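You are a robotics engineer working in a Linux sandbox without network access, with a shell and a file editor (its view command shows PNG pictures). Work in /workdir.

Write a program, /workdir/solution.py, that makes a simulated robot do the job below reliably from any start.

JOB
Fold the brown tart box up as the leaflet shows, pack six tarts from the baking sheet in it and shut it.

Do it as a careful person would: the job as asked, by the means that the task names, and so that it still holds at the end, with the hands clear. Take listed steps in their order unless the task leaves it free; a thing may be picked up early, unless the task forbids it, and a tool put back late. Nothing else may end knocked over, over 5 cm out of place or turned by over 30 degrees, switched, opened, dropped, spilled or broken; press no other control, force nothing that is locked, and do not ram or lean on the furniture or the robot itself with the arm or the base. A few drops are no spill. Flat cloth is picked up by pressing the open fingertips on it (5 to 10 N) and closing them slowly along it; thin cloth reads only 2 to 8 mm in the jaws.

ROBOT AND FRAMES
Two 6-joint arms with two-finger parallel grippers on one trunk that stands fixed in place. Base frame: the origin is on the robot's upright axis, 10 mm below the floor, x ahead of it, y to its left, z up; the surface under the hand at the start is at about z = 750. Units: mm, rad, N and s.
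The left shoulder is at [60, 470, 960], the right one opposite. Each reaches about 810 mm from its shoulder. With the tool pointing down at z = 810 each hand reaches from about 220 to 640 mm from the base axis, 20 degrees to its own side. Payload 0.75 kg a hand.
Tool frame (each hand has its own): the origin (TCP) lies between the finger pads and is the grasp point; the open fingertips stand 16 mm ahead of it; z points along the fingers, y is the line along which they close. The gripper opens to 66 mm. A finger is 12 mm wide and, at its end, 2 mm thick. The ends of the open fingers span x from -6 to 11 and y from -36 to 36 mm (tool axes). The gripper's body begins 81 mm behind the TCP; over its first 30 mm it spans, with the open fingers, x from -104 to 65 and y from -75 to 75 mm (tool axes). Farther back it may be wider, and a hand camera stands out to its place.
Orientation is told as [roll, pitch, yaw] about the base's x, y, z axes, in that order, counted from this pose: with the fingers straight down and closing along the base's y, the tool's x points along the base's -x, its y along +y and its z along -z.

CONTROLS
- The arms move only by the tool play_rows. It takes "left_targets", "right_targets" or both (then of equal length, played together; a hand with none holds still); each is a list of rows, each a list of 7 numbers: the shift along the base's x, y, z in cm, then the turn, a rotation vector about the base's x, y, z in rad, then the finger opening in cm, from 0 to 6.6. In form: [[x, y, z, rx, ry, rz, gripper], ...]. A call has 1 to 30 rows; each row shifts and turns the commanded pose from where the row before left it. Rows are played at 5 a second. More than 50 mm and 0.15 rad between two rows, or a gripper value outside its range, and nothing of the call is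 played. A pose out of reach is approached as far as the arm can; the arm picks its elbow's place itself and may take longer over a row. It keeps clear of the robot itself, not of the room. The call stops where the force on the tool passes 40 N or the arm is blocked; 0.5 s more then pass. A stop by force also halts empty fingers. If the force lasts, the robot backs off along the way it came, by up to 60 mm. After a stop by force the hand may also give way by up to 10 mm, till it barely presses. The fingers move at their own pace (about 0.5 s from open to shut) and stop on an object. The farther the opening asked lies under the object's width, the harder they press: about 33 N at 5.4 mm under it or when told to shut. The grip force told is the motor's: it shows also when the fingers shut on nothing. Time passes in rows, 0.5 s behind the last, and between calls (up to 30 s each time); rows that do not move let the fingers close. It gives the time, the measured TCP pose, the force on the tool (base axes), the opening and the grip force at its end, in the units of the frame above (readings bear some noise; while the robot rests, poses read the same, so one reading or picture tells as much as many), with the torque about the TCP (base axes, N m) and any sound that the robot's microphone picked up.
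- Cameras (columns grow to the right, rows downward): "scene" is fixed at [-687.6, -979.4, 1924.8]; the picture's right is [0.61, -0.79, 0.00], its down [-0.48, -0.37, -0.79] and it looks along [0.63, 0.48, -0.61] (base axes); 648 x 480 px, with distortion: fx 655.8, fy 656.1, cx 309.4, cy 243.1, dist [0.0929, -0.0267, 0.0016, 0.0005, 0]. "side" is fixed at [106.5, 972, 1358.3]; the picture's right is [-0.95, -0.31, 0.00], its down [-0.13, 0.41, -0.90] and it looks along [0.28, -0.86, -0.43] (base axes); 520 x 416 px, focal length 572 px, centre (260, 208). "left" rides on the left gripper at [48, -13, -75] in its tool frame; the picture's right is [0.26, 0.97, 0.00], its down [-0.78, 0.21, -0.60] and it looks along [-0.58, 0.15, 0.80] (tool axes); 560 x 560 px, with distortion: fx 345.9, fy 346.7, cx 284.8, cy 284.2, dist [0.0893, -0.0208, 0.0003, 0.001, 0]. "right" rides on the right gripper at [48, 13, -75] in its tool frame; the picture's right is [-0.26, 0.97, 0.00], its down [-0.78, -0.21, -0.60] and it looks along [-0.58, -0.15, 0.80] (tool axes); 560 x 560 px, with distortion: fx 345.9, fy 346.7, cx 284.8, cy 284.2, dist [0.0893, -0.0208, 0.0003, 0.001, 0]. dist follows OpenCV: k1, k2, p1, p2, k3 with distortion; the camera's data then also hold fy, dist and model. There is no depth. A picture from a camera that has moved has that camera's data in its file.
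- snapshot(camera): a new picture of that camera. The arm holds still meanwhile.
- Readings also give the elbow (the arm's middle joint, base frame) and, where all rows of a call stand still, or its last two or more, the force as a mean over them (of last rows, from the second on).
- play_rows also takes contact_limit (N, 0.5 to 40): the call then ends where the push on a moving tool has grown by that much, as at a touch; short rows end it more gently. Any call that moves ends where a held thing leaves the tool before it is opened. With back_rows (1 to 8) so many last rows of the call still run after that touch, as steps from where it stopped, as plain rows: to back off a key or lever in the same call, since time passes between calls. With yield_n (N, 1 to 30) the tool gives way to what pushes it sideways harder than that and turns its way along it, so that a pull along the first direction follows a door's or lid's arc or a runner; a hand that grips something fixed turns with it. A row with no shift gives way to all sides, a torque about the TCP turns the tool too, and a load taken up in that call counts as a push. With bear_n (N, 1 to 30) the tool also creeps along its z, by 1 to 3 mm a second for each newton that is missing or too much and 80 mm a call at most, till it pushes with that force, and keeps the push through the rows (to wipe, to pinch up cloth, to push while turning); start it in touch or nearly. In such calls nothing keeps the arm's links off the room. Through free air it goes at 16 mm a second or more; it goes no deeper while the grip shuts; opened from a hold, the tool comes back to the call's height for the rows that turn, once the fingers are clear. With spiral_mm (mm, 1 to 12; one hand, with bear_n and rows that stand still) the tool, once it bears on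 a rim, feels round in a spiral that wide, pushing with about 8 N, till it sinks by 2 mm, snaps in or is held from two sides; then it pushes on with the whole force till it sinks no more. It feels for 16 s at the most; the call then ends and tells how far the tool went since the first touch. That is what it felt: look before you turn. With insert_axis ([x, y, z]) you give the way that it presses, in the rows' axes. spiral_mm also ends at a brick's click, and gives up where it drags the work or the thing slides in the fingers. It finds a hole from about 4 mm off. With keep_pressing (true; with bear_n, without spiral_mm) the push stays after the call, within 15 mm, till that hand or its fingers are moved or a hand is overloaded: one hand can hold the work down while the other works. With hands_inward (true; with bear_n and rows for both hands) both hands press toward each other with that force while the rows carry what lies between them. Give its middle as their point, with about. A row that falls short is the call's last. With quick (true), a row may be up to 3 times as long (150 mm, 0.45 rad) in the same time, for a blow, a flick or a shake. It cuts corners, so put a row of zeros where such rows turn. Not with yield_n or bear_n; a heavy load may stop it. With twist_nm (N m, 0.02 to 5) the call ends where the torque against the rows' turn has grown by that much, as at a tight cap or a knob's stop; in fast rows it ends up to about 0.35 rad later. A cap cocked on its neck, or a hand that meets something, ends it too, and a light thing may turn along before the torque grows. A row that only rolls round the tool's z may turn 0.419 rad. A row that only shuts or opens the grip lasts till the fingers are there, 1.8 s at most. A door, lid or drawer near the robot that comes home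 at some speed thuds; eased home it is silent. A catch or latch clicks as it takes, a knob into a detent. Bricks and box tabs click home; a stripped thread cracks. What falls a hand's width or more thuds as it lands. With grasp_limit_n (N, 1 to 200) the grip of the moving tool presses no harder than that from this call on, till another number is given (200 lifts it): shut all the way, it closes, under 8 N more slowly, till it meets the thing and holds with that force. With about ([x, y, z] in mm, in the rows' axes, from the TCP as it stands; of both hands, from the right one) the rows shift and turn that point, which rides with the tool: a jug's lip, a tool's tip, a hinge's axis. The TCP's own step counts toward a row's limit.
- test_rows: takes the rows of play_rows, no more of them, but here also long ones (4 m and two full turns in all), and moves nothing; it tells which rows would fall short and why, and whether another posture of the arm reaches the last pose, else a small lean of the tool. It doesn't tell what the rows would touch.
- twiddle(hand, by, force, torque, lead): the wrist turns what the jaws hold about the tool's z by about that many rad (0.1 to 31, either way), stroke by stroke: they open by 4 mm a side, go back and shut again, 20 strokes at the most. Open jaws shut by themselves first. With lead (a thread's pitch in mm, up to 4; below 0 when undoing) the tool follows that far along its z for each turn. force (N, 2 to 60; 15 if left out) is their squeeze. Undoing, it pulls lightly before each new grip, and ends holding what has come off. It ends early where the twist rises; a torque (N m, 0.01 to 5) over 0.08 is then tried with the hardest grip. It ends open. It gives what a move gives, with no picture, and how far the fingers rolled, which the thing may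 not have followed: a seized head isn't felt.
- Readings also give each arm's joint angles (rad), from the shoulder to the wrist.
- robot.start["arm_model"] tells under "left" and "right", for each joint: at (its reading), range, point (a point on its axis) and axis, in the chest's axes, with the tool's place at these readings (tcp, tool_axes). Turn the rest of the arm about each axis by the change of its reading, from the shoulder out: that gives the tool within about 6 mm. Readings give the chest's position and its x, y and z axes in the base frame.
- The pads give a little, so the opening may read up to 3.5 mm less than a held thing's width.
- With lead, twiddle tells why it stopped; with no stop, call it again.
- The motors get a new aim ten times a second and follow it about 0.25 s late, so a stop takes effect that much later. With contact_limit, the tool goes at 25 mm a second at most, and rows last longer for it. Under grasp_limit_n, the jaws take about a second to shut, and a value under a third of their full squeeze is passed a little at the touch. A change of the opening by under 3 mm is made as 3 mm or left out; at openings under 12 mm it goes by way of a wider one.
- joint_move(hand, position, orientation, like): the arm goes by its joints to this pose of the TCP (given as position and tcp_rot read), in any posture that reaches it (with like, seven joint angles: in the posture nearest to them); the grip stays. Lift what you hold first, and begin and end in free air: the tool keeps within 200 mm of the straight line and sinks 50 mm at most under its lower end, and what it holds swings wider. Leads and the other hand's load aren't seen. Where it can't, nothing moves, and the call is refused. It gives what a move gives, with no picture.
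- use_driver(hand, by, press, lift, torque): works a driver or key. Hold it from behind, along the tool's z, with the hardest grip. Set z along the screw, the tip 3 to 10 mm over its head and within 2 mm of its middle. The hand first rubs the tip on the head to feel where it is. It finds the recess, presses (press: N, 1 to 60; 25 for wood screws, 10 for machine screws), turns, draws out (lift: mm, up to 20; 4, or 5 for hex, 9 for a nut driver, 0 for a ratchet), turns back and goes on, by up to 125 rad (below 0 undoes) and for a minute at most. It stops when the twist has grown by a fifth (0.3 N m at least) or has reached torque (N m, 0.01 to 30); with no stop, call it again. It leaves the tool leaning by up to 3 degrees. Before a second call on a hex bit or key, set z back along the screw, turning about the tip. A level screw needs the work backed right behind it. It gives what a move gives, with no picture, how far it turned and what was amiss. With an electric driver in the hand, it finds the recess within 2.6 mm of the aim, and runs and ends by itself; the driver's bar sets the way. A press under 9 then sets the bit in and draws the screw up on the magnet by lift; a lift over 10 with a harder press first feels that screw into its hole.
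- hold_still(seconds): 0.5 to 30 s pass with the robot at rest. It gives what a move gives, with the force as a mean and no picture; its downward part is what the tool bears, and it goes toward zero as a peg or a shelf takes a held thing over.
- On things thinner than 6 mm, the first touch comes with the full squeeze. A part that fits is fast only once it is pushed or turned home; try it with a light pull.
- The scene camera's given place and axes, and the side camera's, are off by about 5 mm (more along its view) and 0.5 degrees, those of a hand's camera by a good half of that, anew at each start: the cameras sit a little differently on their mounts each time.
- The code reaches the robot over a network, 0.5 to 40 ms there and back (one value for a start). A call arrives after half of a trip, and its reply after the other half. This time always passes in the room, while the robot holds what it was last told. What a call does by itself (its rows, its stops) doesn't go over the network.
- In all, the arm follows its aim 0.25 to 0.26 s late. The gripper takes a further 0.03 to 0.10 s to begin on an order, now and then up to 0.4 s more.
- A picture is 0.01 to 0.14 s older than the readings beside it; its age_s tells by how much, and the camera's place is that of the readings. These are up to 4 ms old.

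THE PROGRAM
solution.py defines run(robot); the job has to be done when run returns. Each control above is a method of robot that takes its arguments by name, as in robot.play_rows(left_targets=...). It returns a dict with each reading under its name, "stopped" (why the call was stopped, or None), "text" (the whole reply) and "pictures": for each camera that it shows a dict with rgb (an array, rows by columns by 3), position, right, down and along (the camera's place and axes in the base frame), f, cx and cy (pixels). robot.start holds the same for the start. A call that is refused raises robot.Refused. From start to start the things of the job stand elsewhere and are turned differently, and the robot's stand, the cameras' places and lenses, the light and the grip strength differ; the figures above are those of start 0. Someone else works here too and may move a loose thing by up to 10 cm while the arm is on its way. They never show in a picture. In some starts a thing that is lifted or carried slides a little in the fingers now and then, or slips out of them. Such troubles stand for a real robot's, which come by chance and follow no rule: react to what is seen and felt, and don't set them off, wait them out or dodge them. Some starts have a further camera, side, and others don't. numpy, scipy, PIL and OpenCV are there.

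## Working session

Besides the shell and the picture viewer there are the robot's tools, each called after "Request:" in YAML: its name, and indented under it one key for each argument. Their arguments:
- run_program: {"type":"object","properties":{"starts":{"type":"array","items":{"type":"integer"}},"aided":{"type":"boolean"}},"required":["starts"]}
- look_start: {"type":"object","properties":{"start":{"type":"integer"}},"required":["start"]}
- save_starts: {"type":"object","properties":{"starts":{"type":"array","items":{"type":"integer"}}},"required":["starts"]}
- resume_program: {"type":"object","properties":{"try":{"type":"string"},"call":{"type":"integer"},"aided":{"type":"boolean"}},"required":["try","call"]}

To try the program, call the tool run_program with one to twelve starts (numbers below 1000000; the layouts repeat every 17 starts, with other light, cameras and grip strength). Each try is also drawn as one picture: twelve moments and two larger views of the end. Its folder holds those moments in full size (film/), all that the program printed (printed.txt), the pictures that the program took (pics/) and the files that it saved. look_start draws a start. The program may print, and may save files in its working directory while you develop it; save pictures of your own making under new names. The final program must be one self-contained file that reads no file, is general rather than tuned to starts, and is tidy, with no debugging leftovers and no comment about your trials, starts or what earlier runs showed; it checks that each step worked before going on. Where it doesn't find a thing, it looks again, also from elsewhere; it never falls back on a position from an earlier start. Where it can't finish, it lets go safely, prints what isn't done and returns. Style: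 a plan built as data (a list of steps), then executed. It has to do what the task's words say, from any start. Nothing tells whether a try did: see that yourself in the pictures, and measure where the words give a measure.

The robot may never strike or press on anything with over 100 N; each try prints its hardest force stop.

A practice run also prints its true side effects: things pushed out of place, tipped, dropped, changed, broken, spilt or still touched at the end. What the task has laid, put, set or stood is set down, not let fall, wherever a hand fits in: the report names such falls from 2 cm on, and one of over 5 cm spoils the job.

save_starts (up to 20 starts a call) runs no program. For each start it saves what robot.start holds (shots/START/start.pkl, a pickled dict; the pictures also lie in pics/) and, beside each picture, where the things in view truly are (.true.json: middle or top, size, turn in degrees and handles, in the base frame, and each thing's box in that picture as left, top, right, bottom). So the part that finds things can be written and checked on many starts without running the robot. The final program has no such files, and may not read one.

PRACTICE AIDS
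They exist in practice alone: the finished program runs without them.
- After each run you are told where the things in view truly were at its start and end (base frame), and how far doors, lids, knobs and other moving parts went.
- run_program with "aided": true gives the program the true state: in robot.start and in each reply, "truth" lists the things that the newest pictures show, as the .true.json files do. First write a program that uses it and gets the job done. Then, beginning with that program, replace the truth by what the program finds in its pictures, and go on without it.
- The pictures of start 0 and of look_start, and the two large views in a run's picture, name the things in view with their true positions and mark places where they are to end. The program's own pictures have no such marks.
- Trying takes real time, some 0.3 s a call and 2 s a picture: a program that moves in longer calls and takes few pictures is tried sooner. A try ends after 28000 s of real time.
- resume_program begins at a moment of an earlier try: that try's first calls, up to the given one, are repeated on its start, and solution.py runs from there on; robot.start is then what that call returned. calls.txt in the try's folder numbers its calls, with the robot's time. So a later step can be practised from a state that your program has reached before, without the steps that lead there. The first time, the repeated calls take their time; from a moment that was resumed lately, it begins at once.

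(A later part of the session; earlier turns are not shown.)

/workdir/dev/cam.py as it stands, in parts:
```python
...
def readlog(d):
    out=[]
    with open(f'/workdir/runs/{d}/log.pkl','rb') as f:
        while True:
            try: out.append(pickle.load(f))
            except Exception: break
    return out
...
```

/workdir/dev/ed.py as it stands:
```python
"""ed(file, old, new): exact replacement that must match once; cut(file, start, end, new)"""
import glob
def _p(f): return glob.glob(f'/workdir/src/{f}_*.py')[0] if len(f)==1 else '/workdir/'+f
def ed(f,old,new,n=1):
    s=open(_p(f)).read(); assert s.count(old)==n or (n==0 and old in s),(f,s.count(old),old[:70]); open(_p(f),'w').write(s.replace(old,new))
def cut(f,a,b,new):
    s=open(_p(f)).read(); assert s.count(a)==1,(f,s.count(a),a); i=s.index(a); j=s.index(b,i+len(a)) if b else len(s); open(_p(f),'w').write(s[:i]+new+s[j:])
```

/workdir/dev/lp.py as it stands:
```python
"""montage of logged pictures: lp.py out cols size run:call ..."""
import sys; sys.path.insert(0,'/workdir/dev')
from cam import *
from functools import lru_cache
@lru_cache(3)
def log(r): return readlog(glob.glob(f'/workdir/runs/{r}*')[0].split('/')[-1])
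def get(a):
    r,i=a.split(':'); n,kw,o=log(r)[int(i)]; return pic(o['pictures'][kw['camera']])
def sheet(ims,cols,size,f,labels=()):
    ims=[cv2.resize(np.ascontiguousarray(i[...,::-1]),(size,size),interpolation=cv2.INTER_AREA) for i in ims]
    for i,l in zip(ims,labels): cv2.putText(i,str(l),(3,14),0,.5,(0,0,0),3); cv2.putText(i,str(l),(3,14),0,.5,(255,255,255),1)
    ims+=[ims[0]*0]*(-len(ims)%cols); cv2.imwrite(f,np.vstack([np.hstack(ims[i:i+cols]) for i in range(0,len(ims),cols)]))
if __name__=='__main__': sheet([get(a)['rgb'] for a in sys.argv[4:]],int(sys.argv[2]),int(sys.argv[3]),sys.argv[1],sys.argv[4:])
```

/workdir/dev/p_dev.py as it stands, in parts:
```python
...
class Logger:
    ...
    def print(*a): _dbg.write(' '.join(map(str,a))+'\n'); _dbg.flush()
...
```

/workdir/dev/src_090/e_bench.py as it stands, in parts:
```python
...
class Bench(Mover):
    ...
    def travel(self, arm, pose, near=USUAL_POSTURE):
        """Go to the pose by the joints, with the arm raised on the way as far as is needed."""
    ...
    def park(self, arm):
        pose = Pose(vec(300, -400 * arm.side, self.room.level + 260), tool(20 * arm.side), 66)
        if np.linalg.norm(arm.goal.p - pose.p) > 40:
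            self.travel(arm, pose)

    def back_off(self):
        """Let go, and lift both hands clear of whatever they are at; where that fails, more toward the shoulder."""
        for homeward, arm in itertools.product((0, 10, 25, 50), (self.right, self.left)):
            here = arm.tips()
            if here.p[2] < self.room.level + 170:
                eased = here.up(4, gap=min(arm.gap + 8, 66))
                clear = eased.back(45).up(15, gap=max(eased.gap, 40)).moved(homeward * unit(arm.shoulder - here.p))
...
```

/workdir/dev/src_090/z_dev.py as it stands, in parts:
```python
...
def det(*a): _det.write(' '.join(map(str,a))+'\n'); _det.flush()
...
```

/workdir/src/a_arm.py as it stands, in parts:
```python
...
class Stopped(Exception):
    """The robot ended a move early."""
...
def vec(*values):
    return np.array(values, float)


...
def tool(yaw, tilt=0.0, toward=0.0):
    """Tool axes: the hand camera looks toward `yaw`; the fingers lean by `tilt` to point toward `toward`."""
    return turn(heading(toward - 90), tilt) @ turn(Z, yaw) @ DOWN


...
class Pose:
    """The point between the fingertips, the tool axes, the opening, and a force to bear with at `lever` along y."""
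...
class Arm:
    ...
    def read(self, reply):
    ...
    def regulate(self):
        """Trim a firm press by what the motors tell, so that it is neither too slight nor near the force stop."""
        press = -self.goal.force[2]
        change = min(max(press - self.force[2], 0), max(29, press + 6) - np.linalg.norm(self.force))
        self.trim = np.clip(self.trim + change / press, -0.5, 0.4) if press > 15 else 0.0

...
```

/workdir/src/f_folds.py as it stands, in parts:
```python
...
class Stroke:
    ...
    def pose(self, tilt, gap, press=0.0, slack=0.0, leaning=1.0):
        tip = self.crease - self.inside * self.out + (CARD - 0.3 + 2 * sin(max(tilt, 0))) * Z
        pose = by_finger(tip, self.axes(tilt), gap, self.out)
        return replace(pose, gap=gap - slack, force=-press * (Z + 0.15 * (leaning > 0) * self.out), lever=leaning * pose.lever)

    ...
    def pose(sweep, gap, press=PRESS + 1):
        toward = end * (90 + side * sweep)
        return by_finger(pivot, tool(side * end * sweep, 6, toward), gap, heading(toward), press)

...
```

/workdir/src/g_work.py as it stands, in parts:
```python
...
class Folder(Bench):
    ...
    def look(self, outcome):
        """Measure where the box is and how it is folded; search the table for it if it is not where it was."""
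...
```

```bash
cd /workdir; cat dev/S.py | head -60; cd dev; python3 - <<'EOF'
from S import *
L=readlog('095_start139')
for name,kw,e in L[-3:]:
    print(name, {k:(np.round(v,2).tolist() if 'targets' in k else v) for k,v in kw.items()})
    print(e['left_joint angles'], e['left_position'], e.get('stopped'))
EOF
```

```text
"""loads src/*.py into this module for offline tests"""
import sys,glob,time; sys.path.insert(0,'/workdir/dev')
for _f in sorted(glob.glob('/workdir/src/[a-y]_*.py')): exec(compile(open(_f).read(),_f,'exec'))
from lp import *
np.set_printoptions(precision=2,suppress=True,linewidth=200)
def short(n):
    if not n.startswith('brown'): return n
    return n[15:].replace('left','far').replace('right','near').replace('lid ','') or 'floor'
def abbr(k): return {'front wall':'c1','wall top':'c2','inner wall':'c3','back wall':'c4'}.get(k) or (''.join(w[0] for w in k.split()).upper() if ' ' in k else k)
def true_box(T,z):
    b=T['floor']; box=Box(vec(*b['centre'][:2],z),b['yaw']%360-180)
    for k in PANELS: box.angles[k]=T.get(k,{}).get('now',0.0)
    return box
def draw(v,box,reach=2.5):
    im=np.ascontiguousarray(v.lens['rgb']).copy(); im[v.hidden>0]=im[v.hidden>0]*.7+(0,0,70)
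    for c in box.corners().values():
        P=np.concatenate([np.linspace(a,b,8) for a,b in zip(c,np.roll(c,-1,0))]); cv2.polylines(im,[(v.project(P)*16).astype(np.int32)],True,(255,0,255),1,cv2.LINE_AA,4)
    return im
def views_of(d,upto=None):
    L=readlog(d); st=L[0][2]; arms={h:Arm(h) for h in HANDS}; V=[]; T={}
    for h,a in arms.items(): a.read(st); a.find_mount(st['pictures'][h])
    for i,(n,kw,o) in enumerate(L[:upto]):
        for t in o.get('truth',[]): T[short(t['name'])]=t
        if n!='snapshot':
            for a in arms.values(): a.read(o)
        elif i>4 and kw['camera'] in HANDS: a=arms[kw['camera']]; v=View(pic(o['pictures'][a.name]),a); v.i=i; v.T=dict(T); v.truth=o.get('truth',[]); V.append(v)
    return arms,V
def surveyed(d):
    """arms, views, box of a run's survey (cached calibration)"""
    arms,V=views_of(d,75); V=V[:27]; f=f'/tmp/cal_{d}.pkl'
    try: E,o,y=pickle.load(open(f,'rb')); box=Box(o,y)
    except Exception:
        T=V[0].T; box=true_box(T,T['floor']['foot_top_z'][0]); S_=[]
        for v in V:
            if g:=sight_blank(v,box): S_.append(g); box,m=calibrate(arms,box,S_)
        for r in (12,4): box,m=calibrate(arms,box,[g for v in V if (g:=sight_blank(v,box,r))])
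        E={h:a.errors for h,a in arms.items()}; pickle.dump((E,box.origin,box.yaw),open(f,'wb'))
    for h in HANDS: arms[h].errors[:]=E[h]
    for v in V: v.eye,v.axes=v.arm.camera(v.q)
    return arms,V,box
SURVEYS=['057_start6']+[f'058_start{s}' for s in (2,4,8,9,10,13,15,16)]
def dbg(*a): print(*a)
class FakeRobot:
    Refused=KeyError
    def __init__(s,d): s.start={'text':'',**readlog(d)[0][2]}; s.n=0; s.truth={}
    def snapshot(s,camera): return {'pictures':{camera:pic(s.start['pictures'][camera])}}
    def joint_move(s,**k): return s.start
def offline(d,k=None,cls=None):
    m=(cls or Packer)(FakeRobot(d))
    if k is None:
        arms,V,m.box=surveyed(d); m.room=Room(m.box.origin[2]); _,m.room.from_leaflet,m.room.from_sheet,m.room.from_edge=pickle.load(open(f'/tmp/room_{d}.pkl','rb'))
        for h in HANDS: m.arms[h].errors[:]=arms[h].errors
    else:
        S=pickle.load(open(f'/workdir/runs/{d}/state{k}.pkl','rb')); m.S=S
        m.box=Box(*S['box']); m.room=Room(S['room']['level']); vars(m.room).update({a:np.float32(b) if a[:4]=='from' else b for a,b in S['room'].items()})
        for h,a in m.arms.items(): a.errors[:],a.lag,a.lag_covariance=S['arms'][h]
    for a in m.arms.values(): a.q=a.solve(Pose(vec(300,-400*a.side,m.room.level+260),tool(20*a.side),66),USUAL_POSTURE)
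    return m
play_rows {'right_targets': [[0.19, -0.17, 1.42, -0.0, -0.0, -0.0, 3.6], [-0.06, -0.21, 1.16, 0.0, -0.0, 0.0, 3.6], [-0.06, -0.21, 1.15, 0.0, -0.0, 0.0, 3.6], [-0.06, -0.21, 1.15, 0.0, -0.0, 0.0, 3.6], [-0.06, -0.21, 1.15, 0.0, -0.0, 0.0, 3.6], [-0.06, -0.21, 1.15, 0.0, -0.0, 0.0, 3.6], [-0.04, -0.01, 1.01, 0.0, 0.0, 0.0, 3.6], [-0.04, -0.01, 1.01, 0.0, 0.0, 0.0, 3.6], [-0.04, -0.01, 1.01, 0.0, 0.0, 0.0, 3.6], [-0.04, -0.01, 1.01, 0.0, 0.0, 0.0, 3.6], [-0.04, -0.01, 1.01, 0.0, 0.0, 0.0, 3.6]], 'grasp_limit_n': 200}
[0.958, 0.576, 0.0, 2.037, -0.737, -0.466, 0.353] [305.2, 16.6, 799.2] None
play_rows {'left_targets': [[0.07, -0.35, 1.58, -0.04, 0.0, 0.02, 0.0], [0.33, -0.94, 2.45, -0.06, -0.01, 0.01, 0.0], [-0.07, 0.04, 0.88, 0.0, -0.01, -0.01, 0.0], [0.01, 0.03, 0.91, 0.0, -0.0, 0.0, 0.0], [0.01, 0.03, 0.91, 0.0, -0.0, 0.0, 0.0], [0.01, 0.03, 0.91, 0.0, -0.0, 0.0, 0.0], [0.03, 0.0, 0.94, -0.0, -0.0, 0.0, 0.0], [0.1, -0.1, 1.07, -0.0, -0.0, 0.0, 0.0]], 'grasp_limit_n': 200}
[0.977, 0.41, 0.0, 2.066, -0.915, -0.367, 0.59] [297.8, 16.6, 855.5] None
play_rows {'left_targets': [[2.02, 1.42, 0.57, 0.03, -0.02, 0.07, 6.6], [2.02, 1.42, 0.57, 0.03, -0.02, 0.07, 6.6], [3.27, 3.07, 1.26, 0.06, -0.03, 0.13, 6.6], [2.62, 3.45, 1.2, 0.06, -0.01, 0.12, 6.6], [1.93, 3.7, 1.12, 0.06, 0.0, 0.12, 6.6], [1.22, 3.8, 1.03, 0.06, 0.02, 0.11, 6.6], [0.52, 3.78, 0.94, 0.05, 0.04, 0.1, 6.6], [-0.14, 3.63, 0.87, 0.05, 0.05, 0.09, 6.6], [-0.75, 3.38, 0.81, 0.04, 0.06, 0.09, 6.6], [-1.29, 3.04, 0.78, 0.03, 0.08, 0.08, 6.6], [-1.75, 2.65, 0.78, 0.02, 0.08, 0.06, 6.6], [-2.12, 2.22, 0.82, 0.01, 0.09, 0.05, 6.6], [-2.41, 1.79, 0.88, -0.01, 0.09, 0.04, 6.6], [-2.61, 1.36, 0.96, -0.02, 0.09, 0.03, 6.6], [-1.92, 0.72, 0.74, -0.02, 0.07, 0.01, 6.6], [-0.84, 0.25, 0.33, -0.01, 0.03, 0.0, 6.6]]}
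[0.836, 0.258, 0.0, 2.08, -0.595, -0.023, 0.305] [390.9, 99.7, 891.2] None
```

```bash
cd /workdir/dev; python3 - <<'EOF'
from ed import *
ed('e','''        pose = Pose(vec(300, -400 * arm.side, self.room.level + 260), tool(20 * arm.side), 66)
        if np.linalg.norm(arm.goal.p - pose.p) > 40:
            self.travel(arm, pose)
''','''        pose = Pose(vec(300, -400 * arm.side, self.room.level + 260), tool(20 * arm.side), 66)
        for _ in range(5):
            if np.linalg.norm(arm.goal.p - pose.p) < 40:
                return
            try:
                self.travel(arm, pose)
            except Stopped:
                self.back_off()
        raise Stopped(f"the {arm.name} hand cannot be brought out of the way")
''')
EOF
cd ..; sed -n '/-- 14 /,/-- 15 /p' runs/095_start140/dbg.txt | cut -c1-200; echo; sed -n '/-- 15 /,/-- 16 /p' runs/095_start137/dbg.txt | cut -c1-200
```

```text
-- 14 fold the near wing up #1122 t=1879
  place -66 -> 20 [ 360. -420.] 16 True
  by far side
  glance [-0.4  0.2] -0.0 46/51 off [9. 3.] 0
#1138 look [ 359. -417.] 15 617/710 off [12. -1.] 0 c2=90(80) c3=90(100) NW=3(0)
  glance [-0.   0.6] 0.1 219/227 off [12. -0.] 0
#1184 look [ 375. -416.] 14 604/686 off [12. -1.] 1 c2=90(80) c3=90(100) NW=2(0)
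  glance [0.3 0.7] 0.0 209/219 off [13. -1.] 1
#1215 look [ 386. -414.] 13 617/696 off [12. -1.] 0 c2=90(79) c3=90(100) NW=3(0)
  glance [0.2 0.7] 0.0 218/227 off [12. -0.] 0
#1247 look [ 395. -412.] 13 614/706 off [12. -1.] 0 c2=90(79) c3=90(100) NW=3(0)
  glance [0.4 0.6] 0.0 213/220 off [12. -0.] 0
#1293 look [ 410. -411.] 12 582/687 off [12. -0.] 0 c2=90(79) c3=90(100) NW=3(0)
  place 4 -> 23 [ 388. -432.] 12 True
  by near side
  glance [-2.5 -0.9] -0.5 75/93 off [10. -1.] -0
#1308 look [ 388. -431.] 12 643/720 off [12. -0.] -0 c2=90(79) c3=90(100) NW=3(0)
  glance [0.2 0.6] 0.0 219/229 off [13.  0.] -0
#1345 look [ 393. -429.] 11 623/683 off [12.  0.] 0 c2=90(79) c3=90(100) NW=2(0)
  glance [0.5 0.6] 0.0 216/225 off [12.  1.] 0
#1387 look [ 402. -428.] 11 562/632 off [13. -0.] -0 c2=90(79) c3=90(100) NW=1(0)
  glance [-0.2  0.2] -0.0 216/226 off [13. -0.] -0
#1447 look [ 415. -424.] 11 553/609 off [13. -0.] 1 c2=90(79) c3=90(100) NW=9(8)
  place -1 -> 24 [ 388. -420.] 11 True
  by near side
  glance [-2.5 -0.3] -0.2 78/88 off [10. -0.] 0
#1462 look [ 388. -421.] 10 582/647 off [12.  1.] 0 c2=90(79) c3=90(100) NW=9(8)
  glance [-0.4  0.4] 0.0 250/263 off [12.  1.] 0
#1478 look [ 394. -422.] 9 560/634 off [12.  0.] 0 c2=90(79) c3=90(100) NW=37(36)
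  glance [-0.3  0.8] 0.1 258/267 off [12.  1.] 0
#1503 look [ 398. -421.] 10 710/773 off [13. -0.] -0 c2=90(79) c3=90(100) NW=91(93)
-- 15 fold the flap up #1503 t=2462

-- 15 fold the flap up #1081 t=1795
  glance [2.1 0.5] -0.3 60/60 off [3. 2.] 0
#1123 look [411. -24.] 6 465/505 off [1. 3.] 0 c2=90(80) c3=90(99) flap=3(0)
  glance [ 1.  -0.4] -0.2 60/60 off [2. 2.] 0
#1185 look [412. -22.] 6 467/507 off [2. 2.] 0 c2=90(80) c3=90(99) flap=10(7)
  glance [ 1.2 -0.1] -0.2 65/65 off [3. 2.] 0
#1201 look [411. -15.] 7 462/504 off [1. 2.] 1 c2=90(80) c3=90(99) flap=13(9)
  glance [ 1.2 -0.4] -0.1 65/65 off [3. 2.] 0
#1217 look [411. -10.] 7 466/506 off [1. 2.] 1 c2=90(80) c3=90(99) flap=12(9)
  place 4 -> 25 [412. -48.] 0 True
  by near side
  glance [-1.2 -0.4] -0.2 32/57 off [-0.  1.] 0
#1232 look [410. -46.] 1 500/556 off [0. 2.] -0 c2=90(80) c3=90(99) flap=11(9)
  glance [ 1.7 -0.2] -0.2 65/65 off [2. 2.] -1
#1248 look [410. -40.] 1 490/551 off [1. 2.] -0 c2=90(80) c3=90(99) flap=12(9)
  glance [1.3 0. ] -0.1 65/65 off [2. 2.] -0
#1264 look [409. -33.] 1 488/549 off [0. 3.] 0 c2=90(80) c3=90(99) flap=11(9)
  glance [ 1.2 -0.1] -0.1 65/65 off [2. 3.] -0
#1280 look [411. -19.] 1 460/526 off [1. 2.] -0 c2=90(80) c3=90(99) flap=34(33)
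  place 6 -> 25 [412. -48.] 0 True
  by near side
  glance [-0.5 -0.1] -0.0 33/57 off [0. 2.] -0
#1295 look [410. -45.] 1 497/556 off [1. 2.] 0 c2=90(80) c3=90(99) flap=34(33)
  glance [1.5 0.1] -0.1 63/63 off [2. 2.] 0
#1313 look [411. -42.] 1 486/544 off [1. 2.] 0 c2=90(80) c3=90(99) flap=52(51)
-- 16 press the far back ear in #1313 t=2141
```

```bash
cd /workdir/dev; python3 - <<'EOF'
from S import *
L=readlog('095_start145')
old=None
for i,(n,kw,o) in enumerate(L):
    for t in o.get('truth',[]):
        if 'sheet' in t['name']:
            c=np.r_[t['centre'][:2],t['yaw']]
            if old is None or np.abs(c-old).max()>1.5: print(i,n,list(kw)[:1],c); old=c
EOF
grep -n '^--' ../runs/095_start145/dbg.txt | cut -c1-80
```

```text
0 start [] [ 392.  145. -155.]
253 play_rows ['right_targets'] [ 410.  145. -148.]
1394 play_rows ['right_targets'] [ 410.  148. -148.]
1:-- 0 find the flat box #4 t=2
3:-- 1 fold the far side up #90 t=156
24:-- 2 fold the near side up #242 t=435
40:-- 3 fold the far front ear in #395 t=696
47:-- 4 fold the near front ear in #430 t=762
50:-- 5 fold the far back ear in #450 t=802
53:-- 6 fold the near back ear in #470 t=845
56:-- 7 bend the inner wall up #491 t=886
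65:-- 8 fold the front wall up #647 t=1093
70:-- 9 set the near side upright #727 t=1200
73:-- 10 set the far side upright #742 t=1230
76:-- 11 roll the inner wall over the ears #757 t=1256
96:-- 12 take the tray as locked #879 t=1497
97:-- 13 fold the far wing up #879 t=1497
108:-- 14 fold the near wing up #1027 t=1720
119:-- 15 fold the flap up #1155 t=1904
126:-- 16 press the far back ear in #1243 t=2030
133:-- 17 press the near back ear in #1276 t=2105
138:-- 18 fold the back wall up #1310 t=2192
146:-- 19 pack six tarts #1348 t=2280
209:-- 20 shut the lid #1594 t=2649
```

```bash
cd /workdir; cat dev/att.py | head -30; python3 dev/att.py 095_start140 14 2 | cut -c1-150 | head -60; echo ....; python3 dev/att.py 095_start140 14 3 | cut -c1-150 | head -40
```

```text
"""att.py RUN step attempt[,attempt]: compact det lines of attempts (split at looks) of a step; no attempt = list"""
import sys,re
d,k=sys.argv[1],sys.argv[2]; t=open(f'/workdir/runs/{d}/det.txt').read()
t=re.split(r'\n-- ',t); t=[x for x in t if x.startswith(k+' ')][0]
parts=re.findall(r'.*?#\d+ look[^\n]*',t,re.S)
if len(sys.argv)<4:
    for i,p in enumerate(parts): print(i,p.count('\n'),re.sub(r'\s+',' ',p.split('\n')[-1])[:110])
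else:
  for i in sys.argv[3].split(','):
    L=parts[int(i)].split('\n')[1:]
    if len(sys.argv)>4: L=L[slice(*[int(x) if x else None for x in sys.argv[4].split(':')])]
    for l in L:
        if 'left the tool' in l: continue
        l=re.sub(r' +',' ',l).replace('. ',' ').replace('.]',']').replace('[ ','[').replace('-0 ','0 ').replace('-0]','0]')
        if len(sys.argv)<6: l=re.sub(r' z \[.*?\]','',l)
        print(re.sub(r'^ #\d+ ','',l)[:140])
r0 [-122 -223 82] e [0 1 4] F [2 -2 2] g 53/52 0 
 glance [0.3 0.7] 0.0 209/219 off [13 -1] 1
r1 [-122 -224 26] e [0 0 5] F [1 -1 3] g 53/52 0 
r2 [-123 -224 14] e [0 0 3] F [0 -1 4] g 53/52 0 O [0 0.1 0 ]
r3 [-123 -222 5] e [-1 1 2] F [0 -2 3] g 53/52 0 O [0 0.1 1.8]
r8 [-123 -219 1] e [-1 5 -1] F [-3 5 4] g 53/52 0 
r9 [-123 -219 1] e [0 5 -1] F [-5 4 17] g 53/52 0 
r10 [-123 -219 1] e [0 5 -2] F [-6 3 18] g 53/52 1 
r11 [-123 -219 0] e [-1 5 -3] F [-5 2 16] g 53/52 0 
r12 [-123 -219 0] e [0 5 -3] F [-5 2 15] g 52/52 0 
r13 [-123 -219 1] e [0 5 -3] F [-4 3 14] g 52/52 0 
r21 [-122 -219 1] e [0 5 -2] F [-4 2 16] g 45/35 18 
r22 [-123 -219 2] e [-3 5 -3] F [-7 2 16] g 43/35 18 NW=4
r23 [-123 -219 3] e [-2 5 -3] F [-7 3 17] g 42/35 17 NW=6 box=(365,-419,13)
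r24 [-122 -219 3] e [-2 5 -3] F [-9 3 15] g 42/35 18 NW=8
r25 [-123 -219 3] e [-2 5 -4] F [-10 4 18] g 41/35 14 box=(367,-419,13)
r26 [-122 -219 4] e [-2 5 -4] F [-10 2 18] g 41/35 14 box=(368,-419,13)
r27 [-122 -219 4] e [-2 5 -4] F [-7 2 13] g 41/35 14 box=(369,-419,13)
r28 [-122 -219 4] e [-2 5 -4] F [-9 2 13] g 41/35 14 
r29 [-119 -217 3] e [1 7 -4] F [-6 1 10] g 34/35 0 NW=0 box=(371,-418,12)
r66 [-110 -217 22] e [6 7 -4] F [7 -4 3] g 56/56 0 box=(375,-414,14)
r67 [-129 -224 82] e [0 0 3] F [4 -6 -2] g 66/66 0 box=(374,-416,13)
#1215 look [386 -414] 13 617/696 off [12 -1] 0 c2=90(79) c3=90(100) NW=3(0)
....
r0 [-122 -222 81] e [0 2 3] F [4 -5 -1] g 52/52 0 
 glance [0.2 0.7] 0.0 218/227 off [12 0] 0
r1 [-123 -223 26] e [0 1 5] F [1 -1 3] g 52/52 0 
r2 [-123 -222 15] e [0 2 4] F [-1 1 4] g 52/52 0 O [0 -0.8 0 ]
r3 [-123 -223 5] e [-1 2 2] F [-1 2 3] g 52/52 0 O [0 -0.8 2.1]
r8 [-123 -219 1] e [-1 5 -1] F [-3 3 3] g 52/52 0 
r9 [-123 -219 1] e [-1 6 -2] F [-4 2 15] g 52/52 1 
r10 [-123 -219 0] e [-1 6 -2] F [-5 3 17] g 52/52 0 
r11 [-123 -219 0] e [-1 6 -3] F [-3 0 15] g 52/52 0 
r12 [-123 -219 0] e [-1 6 -3] F [-4 2 16] g 52/52 0 
r13 [-123 -219 0] e [0 6 -3] F [-6 3 17] g 52/52 0 
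r21 [-122 -219 1] e [0 6 -3] F [-4 2 20] g 42/35 15 NW=1
r22 [-123 -219 2] e [-2 5 -3] F [-9 5 21] g 42/35 15 NW=4
r23 [-123 -219 3] e [-2 5 -3] F [-8 4 18] g 42/35 15 NW=6
r24 [-123 -220 3] e [-2 5 -4] F [-9 4 19] g 42/35 15 NW=7
r25 [-122 -220 3] e [-2 5 -4] F [-8 3 17] g 42/35 15 NW=8 box=(375,-416,13)
r26 [-122 -219 4] e [-2 5 -4] F [-9 2 16] g 42/35 15 
r27 [-122 -219 4] e [-1 6 -3] F [-10 4 20] g 42/35 15 NW=9 box=(376,-416,13)
r28 [-122 -219 4] e [-1 6 -4] F [-10 3 19] g 42/35 15 
r29 [-121 -219 4] e [-1 6 -4] F [-8 3 16] g 42/35 14 box=(379,-416,13)
r30 [-119 -219 4] e [1 6 -4] F [-6 2 15] g 34/35 0 NW=0 box=(378,-416,12)
r66 [-111 -218 22] e [5 7 -4] F [5 -3 2] g 56/56 0 box=(384,-413,13)
r67 [-129 -225 84] e [0 0 4] F [5 -5 -2] g 66/66 0 box=(383,-414,13)
#1247 look [395 -412] 13 614/706 off [12 -1] 0 c2=90(79) c3=90(100) NW=3(0)
```

```bash
cd /workdir; grep -n -A14 '^-- 2 fold' runs/095_start145/det.txt | cut -c1-170; python3 dev/touch.py 095 | tail -70
```

```text
110:-- 2 fold the near side up #242 t=435
111-  place -77 -> 23 [ 420. -228.] 0 True
112-  by far side
113-   #244 r0 [106.  -0.  84.] e [-0. -0.  0.] z [83.1 84.1] F [ 7.  1. -3.] g 45/45 0 
114-  glance [-0.3  2. ] -0.0 76/83 off [-3.  4.] 0
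115-   #247 r1 [107.  -1.  20.] e [ 1. -1. -3.] z [19.9 20.9] F [1. 1. 3.] g 45/45 0 
116-   #248 r2 [106.  -2.  18.] e [ 0. -2. -5.] z [18.4 18.5] F [1. 0. 2.] g 2/0 20 FS=91 box=(287,-164,26)
117-   #249 r3 [ 190. -166.   22.] e [ 1. -1. -2.] z [21.7 21.7] F [-10.   0.   1.] g 2/0 20 FS=90 box=(423,-226,-1,1)
118-   #251 r4 [ 190. -166.   21.] e [ 1. -1. -3.] z [20.5 21.3] F [3. 0. 0.] g 45/45 0 FS=82 box=(423,-226,-1)
119-   #252 r5 [ 191. -166.   83.] e [ 2. -1. -0.] z [82.7 83.6] F [ 0.  0. -5.] g 45/45 0 
120-#258 look [ 420. -226.] -1 506/538 off [-3. -0.] 0 NS=2(0)
121-   #259 r0 [-129.   41.   78.] e [ 2.  1. -0.] z [74.7 81.3] F [ 6.  6. -3.] g 61/61 0 
122-  glance [-0.6  1.3] 0.1 68/68 off [-3.  1.] 0
123-   #262 r1 [-129.   41.   20.] e [ 2.  1. -1.] z [17.4 23.6] F [0. 1. 4.] g 61/61 0 
124-   #263 r2 [-129.   41.   10.] e [ 1.  1. -1.] z [ 6.7 12.9] F [1. 1. 3.] g 61/61 0  O [-0.7 -0.3  0. ]Traceback (most recent call last):
  File "/workdir/dev/touch.py", line 12, in <module>
    A=np.array([r[:5] for r in rows],float); print(len(A),A[:,4].mean())
                                                          ~^^^^^
IndexError: too many indices for array: array is 1-dimensional, but 2 were indexed
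```

```bash
cd /workdir; cat > dev/fz.py <<'EOF'
"""fz.py RUNS: measured press during a pick against its outcome"""
import sys,re,glob,numpy as np
rows=[]
for r in sys.argv[1:]:
  for d in sorted(glob.glob(f'/workdir/runs/{r}_*')):
    try: t=open(d+'/det.txt').read()
    except: continue
    for st in re.split(r'\n-- ',t)[1:]:
        k=int(st.split()[0])
        if k not in (1,2,7,8,13,14,15): continue
        key={1:'FS',2:'NS',7:'c3',8:'c1',13:'FW',14:'NW',15:'flap'}[k]
        for p in re.findall(r'.*?#\d+ look[^\n]*',st,re.S):
            if p.count(' O [')<2: continue
            L=[l for l in p.split('\n') if re.match(r'\s+#\d+ r\d+ ',l)]
            F=np.array([[float(x) for x in re.search(r'F \[(.*?)\]',l).group(1).split()] for l in L])
            g=np.array([int(re.search(r' g \d+/(\d+)',l).group(1)) for l in L])
            sel=g<g[0]-10
            m=re.search(key+r'=-?\d+\((-?\d+)\)',p.split('\n')[-1])
            if sel.any() and m: rows.append((d[14:],k,F[sel][:6,2].mean(),np.linalg.norm(F[sel][:6],axis=1).mean(),int(m.group(1))))
A=np.array([r[1:] for r in rows])
for lo,hi in ((0,18),(18,20),(20,22),(22,24),(24,26),(26,28),(28,50)):
    s=(A[:,1]>=lo)&(A[:,1]<hi); print(lo,hi,s.sum(),'ok %.2f'%(A[s,3]>=5).mean() if s.any() else '', '|F| %.0f'%A[s,2].mean() if s.any() else '')
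for r in rows:
    if r[4]<5: print(r[0],r[1],'%.0f %.0f'%r[2:4],r[4])
EOF
python3 dev/fz.py 093 094 095
```

```text
0 18 10 ok 0.00 |F| 15
18 20 4 ok 0.00 |F| 20
20 22 8 ok 0.50 |F| 22
22 24 55 ok 0.80 |F| 27
24 26 161 ok 0.85 |F| 27
26 28 15 ok 0.80 |F| 28
28 50 0  
094_start121 2 28 29 0
094_start121 2 24 26 1
094_start121 2 26 27 2
094_start123 1 25 26 0
094_start123 2 24 24 0
094_start123 2 24 24 0
094_start123 2 24 25 0
094_start123 2 24 25 0
094_start123 2 25 26 0
094_start123 7 25 27 1
094_start123 15 26 28 2
094_start124 2 26 28 2
094_start125 2 24 26 2
094_start125 15 22 26 4
094_start126 1 24 29 3
094_start126 7 24 30 0
094_start126 14 17 18 0
094_start126 14 19 20 0
094_start126 14 20 21 0
094_start126 14 13 13 0
094_start126 14 18 18 0
094_start126 14 20 20 0
094_start126 14 20 20 0
094_start126 14 16 17 0
094_start126 14 16 17 0
094_start126 14 16 16 0
094_start126 14 15 16 0
094_start126 14 14 15 0
094_start126 14 9 10 0
094_start127 1 24 28 0
094_start129 2 24 27 4
094_start129 14 25 26 4
094_start132 1 24 29 4
094_start132 2 25 27 1
094_start144 13 25 30 4
094_start500008 2 26 28 1
094_start500008 2 26 27 4
094_start500008 15 24 26 4
094_start500012 15 25 27 4
095_start136 2 26 28 4
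095_start137 7 23 29 1
095_start137 15 24 27 0
095_start139 1 24 26 2
095_start140 2 24 25 0
095_start140 2 24 25 0
095_start140 14 11 13 0
095_start140 14 17 19 0
095_start140 14 18 20 0
095_start140 14 19 21 0
095_start140 14 20 22 0
095_start140 14 22 24 0
095_start143 1 24 29 0
095_start145 7 24 30 2
095_start145 13 24 28 2
095_start148 2 24 27 4
095_start150 7 25 27 0
```

```bash
cd /workdir; python3 dev/att.py 094_start126 14 | head -20; python3 dev/att.py 094_start126 14 4 | cut -c1-150 | head -20; echo ...;  python3 dev/att.py 095_start140 14 1 | cut -c1-150 | head -24; echo ...; python3 dev/att.py 095_start140 14 8 | cut -c1-150 | head -24
```

```text
0 10 #1185 look [ 421. -403.] 6 542/612 off [3. 0.] -0 c2=90(80) c3=90(99) NW=0(0)
1 19 #1212 look [ 428. -392.] 5 510/594 off [ 3. -0.] -1 c2=90(80) c3=90(99) NW=0(0)
2 19 #1239 look [ 437. -381.] 4 526/607 off [3. 0.] -1 c2=90(80) c3=90(99) NW=0(0)
3 19 #1266 look [ 445. -372.] 4 531/606 off [ 2. -1.] -0 c2=90(80) c3=90(99) NW=0(0)
4 20 #1294 look [ 448. -364.] 3 503/601 off [3. 0.] -1 c2=90(80) c3=90(99) NW=0(0)
5 19 #1321 look [ 451. -355.] 3 508/610 off [3. 0.] -1 c2=90(80) c3=90(99) NW=1(0)
6 10 #1336 look [ 425. -403.] 6 526/602 off [2. 0.] -1 c2=90(80) c3=90(99) NW=-0(0)
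7 19 #1363 look [ 434. -391.] 5 520/606 off [ 3. -0.] -1 c2=90(80) c3=90(99) NW=0(0)
8 19 #1390 look [ 441. -379.] 5 509/601 off [ 3. -1.] -0 c2=90(80) c3=90(99) NW=0(0)
9 19 #1417 look [ 447. -368.] 5 515/615 off [ 3. -1.] -1 c2=90(80) c3=90(99) NW=1(0)
10 19 #1444 look [ 452. -359.] 5 444/557 off [ 2. -0.] -1 c2=90(80) c3=90(99) NW=1(0)
11 10 #1459 look [ 427. -407.] 5 519/595 off [ 2. -0.] -1 c2=90(80) c3=90(99) NW=0(0)
12 19 #1486 look [ 434. -397.] 5 503/597 off [ 3. -0.] -1 c2=90(80) c3=90(99) NW=1(0)
13 18 #1512 look [ 437. -385.] 5 512/600 off [ 2. -0.] -1 c2=90(80) c3=90(99) NW=0(0)
14 18 #1538 look [ 442. -375.] 6 504/605 off [ 3. -0.] -0 c2=90(80) c3=90(99) NW=0(0)
15 18 #1564 look [ 441. -369.] 5 522/605 off [ 3. -0.] -1 c2=90(80) c3=90(99) NW=-0(0)
r0 [-121 -221 77] e [-1 0 -1] F [6 -3 -2] g 52/52 0 
 glance [-0.3 -1 ] 0.0 204/211 off [2 -1] -0
r1 [-124 -221 20] e [-4 1 -1] F [1 -1 5] g 52/52 0 
r2 [-124 -220 9] e [-4 1 -2] F [2 -1 4] g 52/52 0 O [4.3 2 0 ]
r3 [-108 -231 6] e [10 -9 3] F [-2 1 6] g 52/52 0 O [4.3 2 3.3]
r4 [-108 -230 6] e [10 -8 2] F [-3 0 9] g 52/52 0 
r5 [-108 -231 6] e [10 -9 2] F [-4 -1 20] g 52/52 0 
r6 [-108 -231 5] e [10 -9 2] F [-4 -2 22] g 52/52 0 
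r7 [-108 -230 5] e [10 -8 1] F [-2 -2 20] g 52/52 0 
r8 [-108 -230 5] e [10 -8 0] F [-2 -2 15] g 52/52 0 
r9 [-108 -230 4] e [10 -8 0] F [0 -4 15] g 52/52 0 
r10 [-108 -230 4] e [10 -8 -1] F [0 -4 14] g 52/52 0 box=(442,-372,4)
r11 [-109 -229 4] e [9 -7 -2] F [0 -3 13] g 52/52 0 box=(442,-371,4)
r12 [-110 -228 3] e [8 -6 -2] F [-1 -2 12] g 52/52 0 box=(441,-370,4)
r13 [-110 -228 3] e [8 -6 -3] F [-1 -3 13] g 52/52 0 
r14 [-111 -226 3] e [7 -4 -3] F [-2 -2 11] g 52/52 0 box=(441,-369,4)
r17 [-113 -226 3] e [5 -4 -3] F [-1 -1 13] g 36/35 4 box=(442,-368,4)
r61 [-107 -221 23] e [5 1 -4] F [10 -3 5] g 56/57 0 box=(447,-363,5)
r62 [-127 -223 80] e [-2 -1 -1] F [5 -3 -3] g 66/66 0 box=(445,-364,4)
#1294 look [448 -364] 3 503/601 off [3 0] -1 c2=90(80) c3=90(99) NW=0(0)
...
r0 [-123 -224 81] e [-1 0 3] F [1 -2 2] g 52/52 0 
 glance [0 0.6] 0.1 219/227 off [12 0] 0
r1 [-124 -224 26] e [-1 0 5] F [2 -2 3] g 52/52 0 
r2 [-124 -224 15] e [-1 0 4] F [0 -1 4] g 52/52 0 O [0.5 0.2 0 ]
r3 [-123 -223 5] e [-1 1 2] F [0 -1 4] g 52/52 0 O [0.5 0.2 2.2]
r8 [-123 -219 1] e [-1 4 -1] F [-3 4 3] g 52/52 0 
r9 [-123 -219 1] e [-1 5 -1] F [-2 1 10] g 52/52 0 
r10 [-123 -219 0] e [-1 5 -2] F [-3 1 14] g 52/52 1 
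r11 [-123 -219 0] e [-1 5 -3] F [-3 2 10] g 52/52 0 
r12 [-122 -218 0] e [-1 5 -3] F [-4 3 11] g 52/52 0 
r21 [-123 -218 0] e [-1 6 -3] F [-2 -1 11] g 40/35 12 NW=1
r22 [-122 -219 2] e [-2 5 -3] F [-7 3 12] g 40/35 11 NW=5 box=(348,-419,15)
r23 [-122 -218 3] e [-2 6 -3] F [-7 4 12] g 40/35 11 NW=6 box=(351,-419,15)
r24 [-120 -218 3] e [0 6 -3] F [-7 4 12] g 40/35 11 NW=8 box=(356,-419,14)
r25 [-120 -218 4] e [0 6 -3] F [-7 3 10] g 40/35 11 
r26 [-120 -218 4] e [0 6 -3] F [-7 2 10] g 40/35 11 
r27 [-120 -218 4] e [0 6 -4] F [-6 2 9] g 40/35 11 NW=9
r28 [-120 -218 4] e [0 6 -4] F [-6 3 10] g 40/35 10 
r29 [-119 -217 4] e [1 7 -4] F [-7 3 10] g 40/35 10 NW=10 box=(358,-418,13)
r30 [-119 -217 4] e [1 7 -4] F [-6 1 10] g 40/35 11 
r31 [-119 -217 4] e [1 7 -4] F [-6 2 9] g 40/35 11 
r32 [-119 -217 4] e [1 7 -4] F [-7 4 14] g 40/35 10 
r33 [-119 -217 5] e [1 7 -4] F [-8 3 10] g 40/35 10 
r34 [-118 -217 4] e [1 7 -4] F [-8 4 12] g 40/35 10 NW=11 box=(359,-418,13)
...
r0 [-122 -222 82] e [1 2 4] F [0 0 4] g 52/52 0 
 glance [-0.2 0.2] -0.0 216/226 off [13 0] -0
r1 [-122 -222 24] e [0 2 3] F [2 -1 2] g 52/52 0 
r2 [-123 -222 14] e [0 2 2] F [1 0 3] g 52/52 0 O [0.2 -0.9 0 ]
r3 [-123 -223 3] e [-1 2 0] F [-2 3 2] g 52/52 0 O [0.2 -0.9 -0.3]
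r8 [-124 -222 1] e [-2 2 1] F [-6 4 16] g 52/52 1 
r9 [-124 -222 1] e [-2 3 1] F [-5 2 19] g 52/52 1 
r10 [-124 -222 0] e [-2 3 0] F [-6 3 23] g 52/52 0 
r11 [-123 -223 0] e [-1 2 0] F [-6 3 24] g 52/52 1 
r12 [-124 -223 0] e [-1 2 -1] F [-6 2 19] g 52/52 0 
r13 [-123 -223 0] e [-1 2 -1] F [-6 3 21] g 51/52 0 
r21 [-121 -222 0] e [1 3 -1] F [-5 1 22] g 46/35 18 
r22 [-121 -222 2] e [-1 2 -1] F [-9 2 23] g 46/35 17 NW=6
r23 [-121 -223 3] e [-1 2 -1] F [-11 2 25] g 46/35 17 NW=7
r24 [-121 -223 4] e [-1 2 -1] F [-11 3 24] g 46/35 17 NW=9
r25 [-121 -222 4] e [-1 3 -1] F [-13 3 25] g 46/35 17 NW=10
r26 [-121 -223 4] e [-1 2 -1] F [-12 3 26] g 46/35 17 
r27 [-121 -222 4] e [-1 3 -1] F [-12 2 24] g 46/35 17 NW=11
r28 [-121 -222 5] e [-1 2 -1] F [-12 2 26] g 46/35 17 
r29 [-121 -222 4] e [-1 2 -2] F [-12 3 25] g 46/35 17 
r30 [-121 -222 5] e [-1 3 -2] F [-12 4 25] g 46/35 17 NW=12 box=(390,-430,11)
r31 [-121 -222 5] e [-1 3 -2] F [-12 1 25] g 46/35 17 
r32 [-121 -222 5] e [-1 3 -2] F [-12 4 25] g 46/35 16 
r33 [-121 -222 5] e [-1 3 -2] F [-11 2 25] g 46/35 17 NW=13 box=(391,-431,10)
```

```bash
cd /workdir/dev; python3 - <<'EOF'
from ed import *
ed('a','np.clip(self.trim + change / press, -0.5, 0.4)','np.clip(self.trim + min(change / press, 0.4), -0.5, 0.9)')
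EOF
cd ..; python3 dev/att.py 095_start137 15 2,3,5,6,7 : z | cut -c1-150; python3 dev/att.py 095_start137 15 1 -12: z | cut -c1-150
```

```text
r0 [0 -301 74] e [0 -2 -2] z [71.9 75.8] F [9 2 -3] g 66/66 0 
 glance [1.2 -0.1] -0.2 65/65 off [3 2] 0
r1 [-1 -303 6] e [-1 -3 -2] z [3.8 7.5] F [0 0 4] g 66/66 0 
r2 [-1 -302 3] e [-1 -4 2] z [-1 3] F [-10 -3 22] g 66/66 0 O [0 0 1.5]
r3 [-2 -305 2] e [-2 -9 -1] z [-1.2 2.1] F [-6 -8 21] g 60/60 3 
r4 [-2 -290 15] e [-2 -8 -6] z [2.6 24.7] F [-1 -13 24] g 33/37 0 flap=9 box=(411,-23,6)
r6 [-1 -294 23] e [-1 -8 -3] z [2.8 40.5] F [6 -1 12] g 54/57 0 box=(411,-21,6)
r7 [-1 -301 77] e [-1 -2 -2] z [75.8 76 ] F [8 3 -4] g 66/66 0 box=(410,-18,6)
#1201 look [411 -15] 7 462/504 off [1 2] 1 c2=90(80) c3=90(99) flap=13(9)
r0 [-1 -301 75] e [-1 -2 -1] z [72.6 76.8] F [9 3 -3] g 66/66 0 
 glance [1.2 -0.4] -0.1 65/65 off [3 2] 0
r1 [-2 -302 6] e [-2 -3 -2] z [4.3 7.9] F [1 0 4] g 66/66 0 
r2 [-2 -302 2] e [-2 -6 1] z [-0.9 2.8] F [-13 -4 24] g 66/66 0 O [0 0 1.2]
r3 [-2 -304 2] e [-2 -9 0] z [-0.6 2.8] F [-5 -9 24] g 62/60 4 
r4 [-2 -291 15] e [-2 -10 -5] z [2.8 25.7] F [-3 -12 26] g 36/40 0 box=(410,-17,6)
r6 [-1 -294 23] e [-1 -9 -2] z [3.1 39.5] F [5 -1 13] g 54/56 0 box=(410,-15,6)
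r7 [-1 -299 77] e [-1 -1 -1] z [76.1 76.5] F [8 3 -5] g 66/66 0 box=(410,-12,6)
#1217 look [411 -10] 7 466/506 off [1 2] 1 c2=90(80) c3=90(99) flap=12(9)
r0 [-1 -302 75] e [-1 -2 -1] z [72.8 76.7] F [9 2 -3] g 66/66 0 
 glance [1.7 -0.2] -0.2 65/65 off [2 2] -1
r1 [-1 -302 7] e [-1 -2 -1] z [4.6 8.5] F [1 1 3] g 66/66 0 
r2 [-2 -302 2] e [-2 -5 1] z [-0.9 2.9] F [-11 -5 23] g 66/66 2 O [0 0 1.3]
r3 [-2 -305 2] e [-2 -9 -1] z [-1 2.2] F [-5 -9 23] g 60/60 2 
r4 [-3 -291 16] e [-3 -10 -5] z [2.8 26.8] F [-1 -13 25] g 36/37 0 box=(409,-47,0)
r6 [-1 -294 23] e [-1 -9 -2] z [3.1 39.9] F [4 0 12] g 54/57 0 box=(409,-45,1)
r7 [1 -300 77] e [1 -2 -2] z [75.5 75.8] F [8 3 -5] g 66/66 0 box=(409,-42,1)
#1248 look [410 -40] 1 490/551 off [1 2] 0 c2=90(80) c3=90(99) flap=12(9)
r0 [0 -301 75] e [0 -2 -1] z [73.4 77.4] F [8 3 -3] g 66/66 0 
 glance [1.3 0 ] -0.1 65/65 off [2 2] -0
r1 [-1 -302 6] e [-1 -2 -2] z [4.3 8.4] F [2 1 4] g 66/66 0 
r2 [-1 -302 2] e [-1 -5 1] z [-0.9 2.9] F [-7 -4 22] g 66/66 0 O [0 0 1.1]
r3 [-1 -304 2] e [-1 -9 -1] z [-1.1 2.2] F [-2 -6 23] g 62/60 3 
r4 [-1 -292 17] e [-1 -11 -4] z [2.6 28.4] F [-4 -14 30] g 40/40 0 box=(409,-41,1)
r6 [0 -293 23] e [0 -8 -2] z [3.2 40.4] F [5 0 10] g 54/56 0 box=(409,-38,1)
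r7 [2 -299 78] e [2 -1 -1] z [76.4 76.5] F [7 2 -4] g 66/66 0 box=(409,-36,1)
#1264 look [409 -33] 1 488/549 off [0 3] 0 c2=90(80) c3=90(99) flap=11(9)
r0 [0 -301 75] e [0 -1 -1] z [72.8 76.7] F [9 4 -3] g 66/66 0 
 glance [1.2 -0.1] -0.1 65/65 off [2 3] -0
r1 [-1 -301 6] e [-1 -2 -2] z [4.5 8.3] F [2 2 3] g 66/66 0 
r2 [-1 -300 2] e [-1 -3 1] z [-0.9 2.9] F [-7 -3 22] g 66/66 0 O [0 0 1.1]
r3 [-1 -303 2] e [-1 -7 0] z [-0.8 2.5] F [-7 -8 23] g 61/60 3 
r4 [-1 -293 19] e [-1 -11 -2] z [3 33] F [-4 -16 31] g 46/37 7 flap=61 box=(410,-35,1)
r6 [-1 -287 23] e [-1 -1 -2] z [3 40.5] F [4 4 8] g 54/57 0 flap=33 box=(410,-22,1)
r7 [2 -299 77] e [2 0 -2] z [75.5 75.6] F [9 4 -4] g 66/66 0 
#1280 look [411 -19] 1 460/526 off [1 2] 0 c2=90(80) c3=90(99) flap=34(33)
r50 [-1 -303 10] e [-2 -2 -2] z [2.8 14.7] F [-8 -9 24] g 45/35 15 flap=19
r51 [-1 -303 10] e [-2 -3 -2] z [2.8 15.5] F [-7 -10 24] g 45/35 15 flap=20
r52 [-2 -303 10] e [-2 -3 -2] z [2.5 15.9] F [-8 -9 25] g 45/35 14 flap=21
r53 [-2 -303 11] e [-2 -3 -2] z [2.9 16.7] F [-7 -10 25] g 45/35 14 flap=22
r54 [-1 -304 10] e [-2 -4 -2] z [2.8 16.3] F [-4 -8 23] g 41/35 15 flap=21 box=(411,-26,6)
r55 [-1 -304 10] e [-2 -5 -3] z [2.7 16.5] F [-4 -9 24] g 41/35 15 flap=22
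r56 [-1 -304 11] e [-2 -5 -3] z [2.9 17.1] F [-7 -10 23] g 41/35 16 
r57 [-1 -304 11] e [-2 -5 -2] z [3 18] F [-8 -10 22] g 41/35 15 flap=23
r58 [-2 -301 10] e [-2 -2 -4] z [3 16.4] F [-5 -9 19] g 33/35 0 flap=7
r66 [-1 -305 23] e [-2 -6 -2] z [3.5 40.1] F [1 -1 14] g 54/56 0 
r67 [1 -312 76] e [0 -1 -3] z [74.6 74.9] F [9 2 -4] g 66/66 0 box=(411,-24,6)
#1185 look [412 -22] 6 467/507 off [2 2] 0 c2=90(80) c3=90(99) flap=10(7)
```

```bash
cd /workdir; cat > dev/stalls.py <<'EOF'
"""stalls.py RUNS: sequences of true angles after each folding attempt, where an attempt made no progress from a raised face"""
import sys,re,glob
n=0
for r in sys.argv[1:]:
  for d in sorted(glob.glob(f'/workdir/runs/{r}_*')):
    try: t=open(d+'/det.txt').read()
    except: continue
    for st in re.split(r'\n-- ',t)[1:]:
        k=int(st.split()[0])
        if k not in (1,2,7,8,13,14,15): continue
        key={1:'FS',2:'NS',7:'c3',8:'c1',13:'FW',14:'NW',15:'flap'}[k]
        seq=[tuple(map(int,m.groups())) for p in re.findall(r'.*?#\d+ look[^\n]*',st,re.S) if '  by ' not in p and (m:=re.search(key+r'=(-?\d+)\((-?\d+)\)',p.split('\n')[-1]))]
        n+=1
        if sum(a[0]>=7 and b[1]<a[1]+3 for a,b in zip(seq,seq[1:]))>=1: print(d[14:],key,' '.join(f'{a}({b})' for a,b in seq))
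print(n)
EOF
python3 dev/stalls.py 085 086 087 088 089 093 094 095
```

```text
088_start28 c1 18(16) 16(15) 36(36)
088_start29 FS 0(0) 8(8) 30(28) 56(55) 56(79) 80(79) 89(89)
088_start29 NS 1(0) 6(5) 20(20) 21(20) 39(40) 39(40) 72(71) 85(85)
088_start29 c3 2(0) 7(6) 6(6) 21(17) 38(39) 80(80)
088_start30 NS 0(0) 7(7) 28(28) 55(56) 56(56) 78(78) 88(88)
088_start42 FS 0(0) 4(4) 9(9) 8(9) 30(28) 57(55) 84(83)
088_start48 FS 3(3) 18(17) 37(37) 37(37) 81(81) 90(90)
088_start48 NS 1(0) 5(4) 20(18) 20(18) 40(41) 41(41) 82(81)
088_start54 NS 3(0) 10(6) 29(26) 53(51) 54(51) 82(82)
088_start54 c1 8(5) 8(6) 24(22) 36(33)
088_start54 flap 5(7) 24(24) 24(24) 53(53)
088_start55 NS 2(0) 8(7) 31(29) 30(29) 56(57) 87(87)
088_start55 c3 3(0) 7(5) 31(23) 43(43) 43(43) 85(82)
088_start55 c1 16(15) 15(15) 31(30) 48(46)
088_start55 FW 0(0) 7(7) 35(35) 35(35) 93(93)
088_start55 NW 2(0) 7(3) 23(21) 24(21) 90(91)
088_start56 NS 2(0) 6(4) 21(19) 39(39) 41(39) 81(81) 93(91)
088_start57 FS 6(5) 21(20) 46(46) 45(45) 86(84)
088_start57 NS 2(0) 8(6) 8(6) 26(24) 44(44) 44(43) 85(84)
088_start57 c1 1(0) 7(5) 19(19) 24(19) 38(36)
088_start58 NS 1(0) 1(0) 7(6) 22(21) 45(45) 45(45) 89(89)
088_start58 c3 5(5) 22(18) 44(43) 42(42) 86(84)
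088_start59 FS 0(0) 7(7) 23(22) 21(22) 44(43) 82(80) 90(88)
088_start59 c1 15(14) 15(14) 32(32)
088_start66 FS 6(7) 20(20) 42(43) 43(42) 83(82)
088_start66 NS 2(0) 7(6) 24(22) 43(42) 43(42) 79(78) 87(87)
088_start66 flap 1(2) 18(19) 19(19) 54(54)
089_start30 NS 0(0) 18(17) 39(39) 38(39) 82(81) 92(92)
089_start66 FS -1(0) 0(1) 2(2) 14(14) 14(14) 36(35) 76(76) 84(84)
089_start66 NS 1(0) 2(0) 6(5) 7(5) 21(18) 20(18) 42(41) 81(81) 90(90)
089_start68 FS 8(7) 28(26) 56(54) 80(80) 81(80) 80(80) 81(80) 88(88)
089_start68 flap 1(0) 3(3) 22(21) 45(43) 45(43) 59(57)
089_start69 flap 9(6) 30(28) 29(28) 55(54)
089_start70 NS 3(0) 7(4) 9(5) 25(22) 25(22) 43(41) 43(40) 78(80) 87(87)
089_start70 c1 16(15) 17(15) 29(29) 49(48)
089_start77 FS 2(0) 6(3) 21(18) 42(39) 40(38) 80(79) 75(79) 85(85)
089_start78 NS 1(0) 9(7) 27(26) 54(54) 54(53) 82(83)
089_start80 NS 1(0) 9(7) 28(27) 29(27) 55(56) 55(56) 85(84)
089_start84 FS -2(0) 5(7) 22(24) 52(49) 82(81) 82(81)
089_start89 NS 2(0) 8(7) 9(7) 30(28) 59(59) 85(85)
089_start89 c1 2(0) 16(16) 37(34) 34(34)
094_start124 FW 7(7) 55(35) 28(13) 33(34) 97(95)
094_start125 NS 5(2) 8(5) 8(5) 8(5) 23(20) 35(34) 71(72) 85(85)
095_start136 NW 22(20) 23(20) 89(87)
095_start137 flap 3(0) 10(7) 13(9) 12(9) 12(9) 11(9) 34(33) 52(51)
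095_start138 NS 10(7) 29(25) 29(25) 29(25) 52(55) 83(85)
095_start138 c1 17(16) 17(16) 33(32)
095_start138 NW 1(0) 24(22) 24(22) 24(22) 90(89) 91(89)
095_start139 NW 24(20) 84(82) 84(82) 96(98)
095_start151 c1 15(14) 19(15) 34(31)
095_start152 FS 4(5) 19(20) 45(41) 44(41) 79(78) 80(78) 87(86)
338
```

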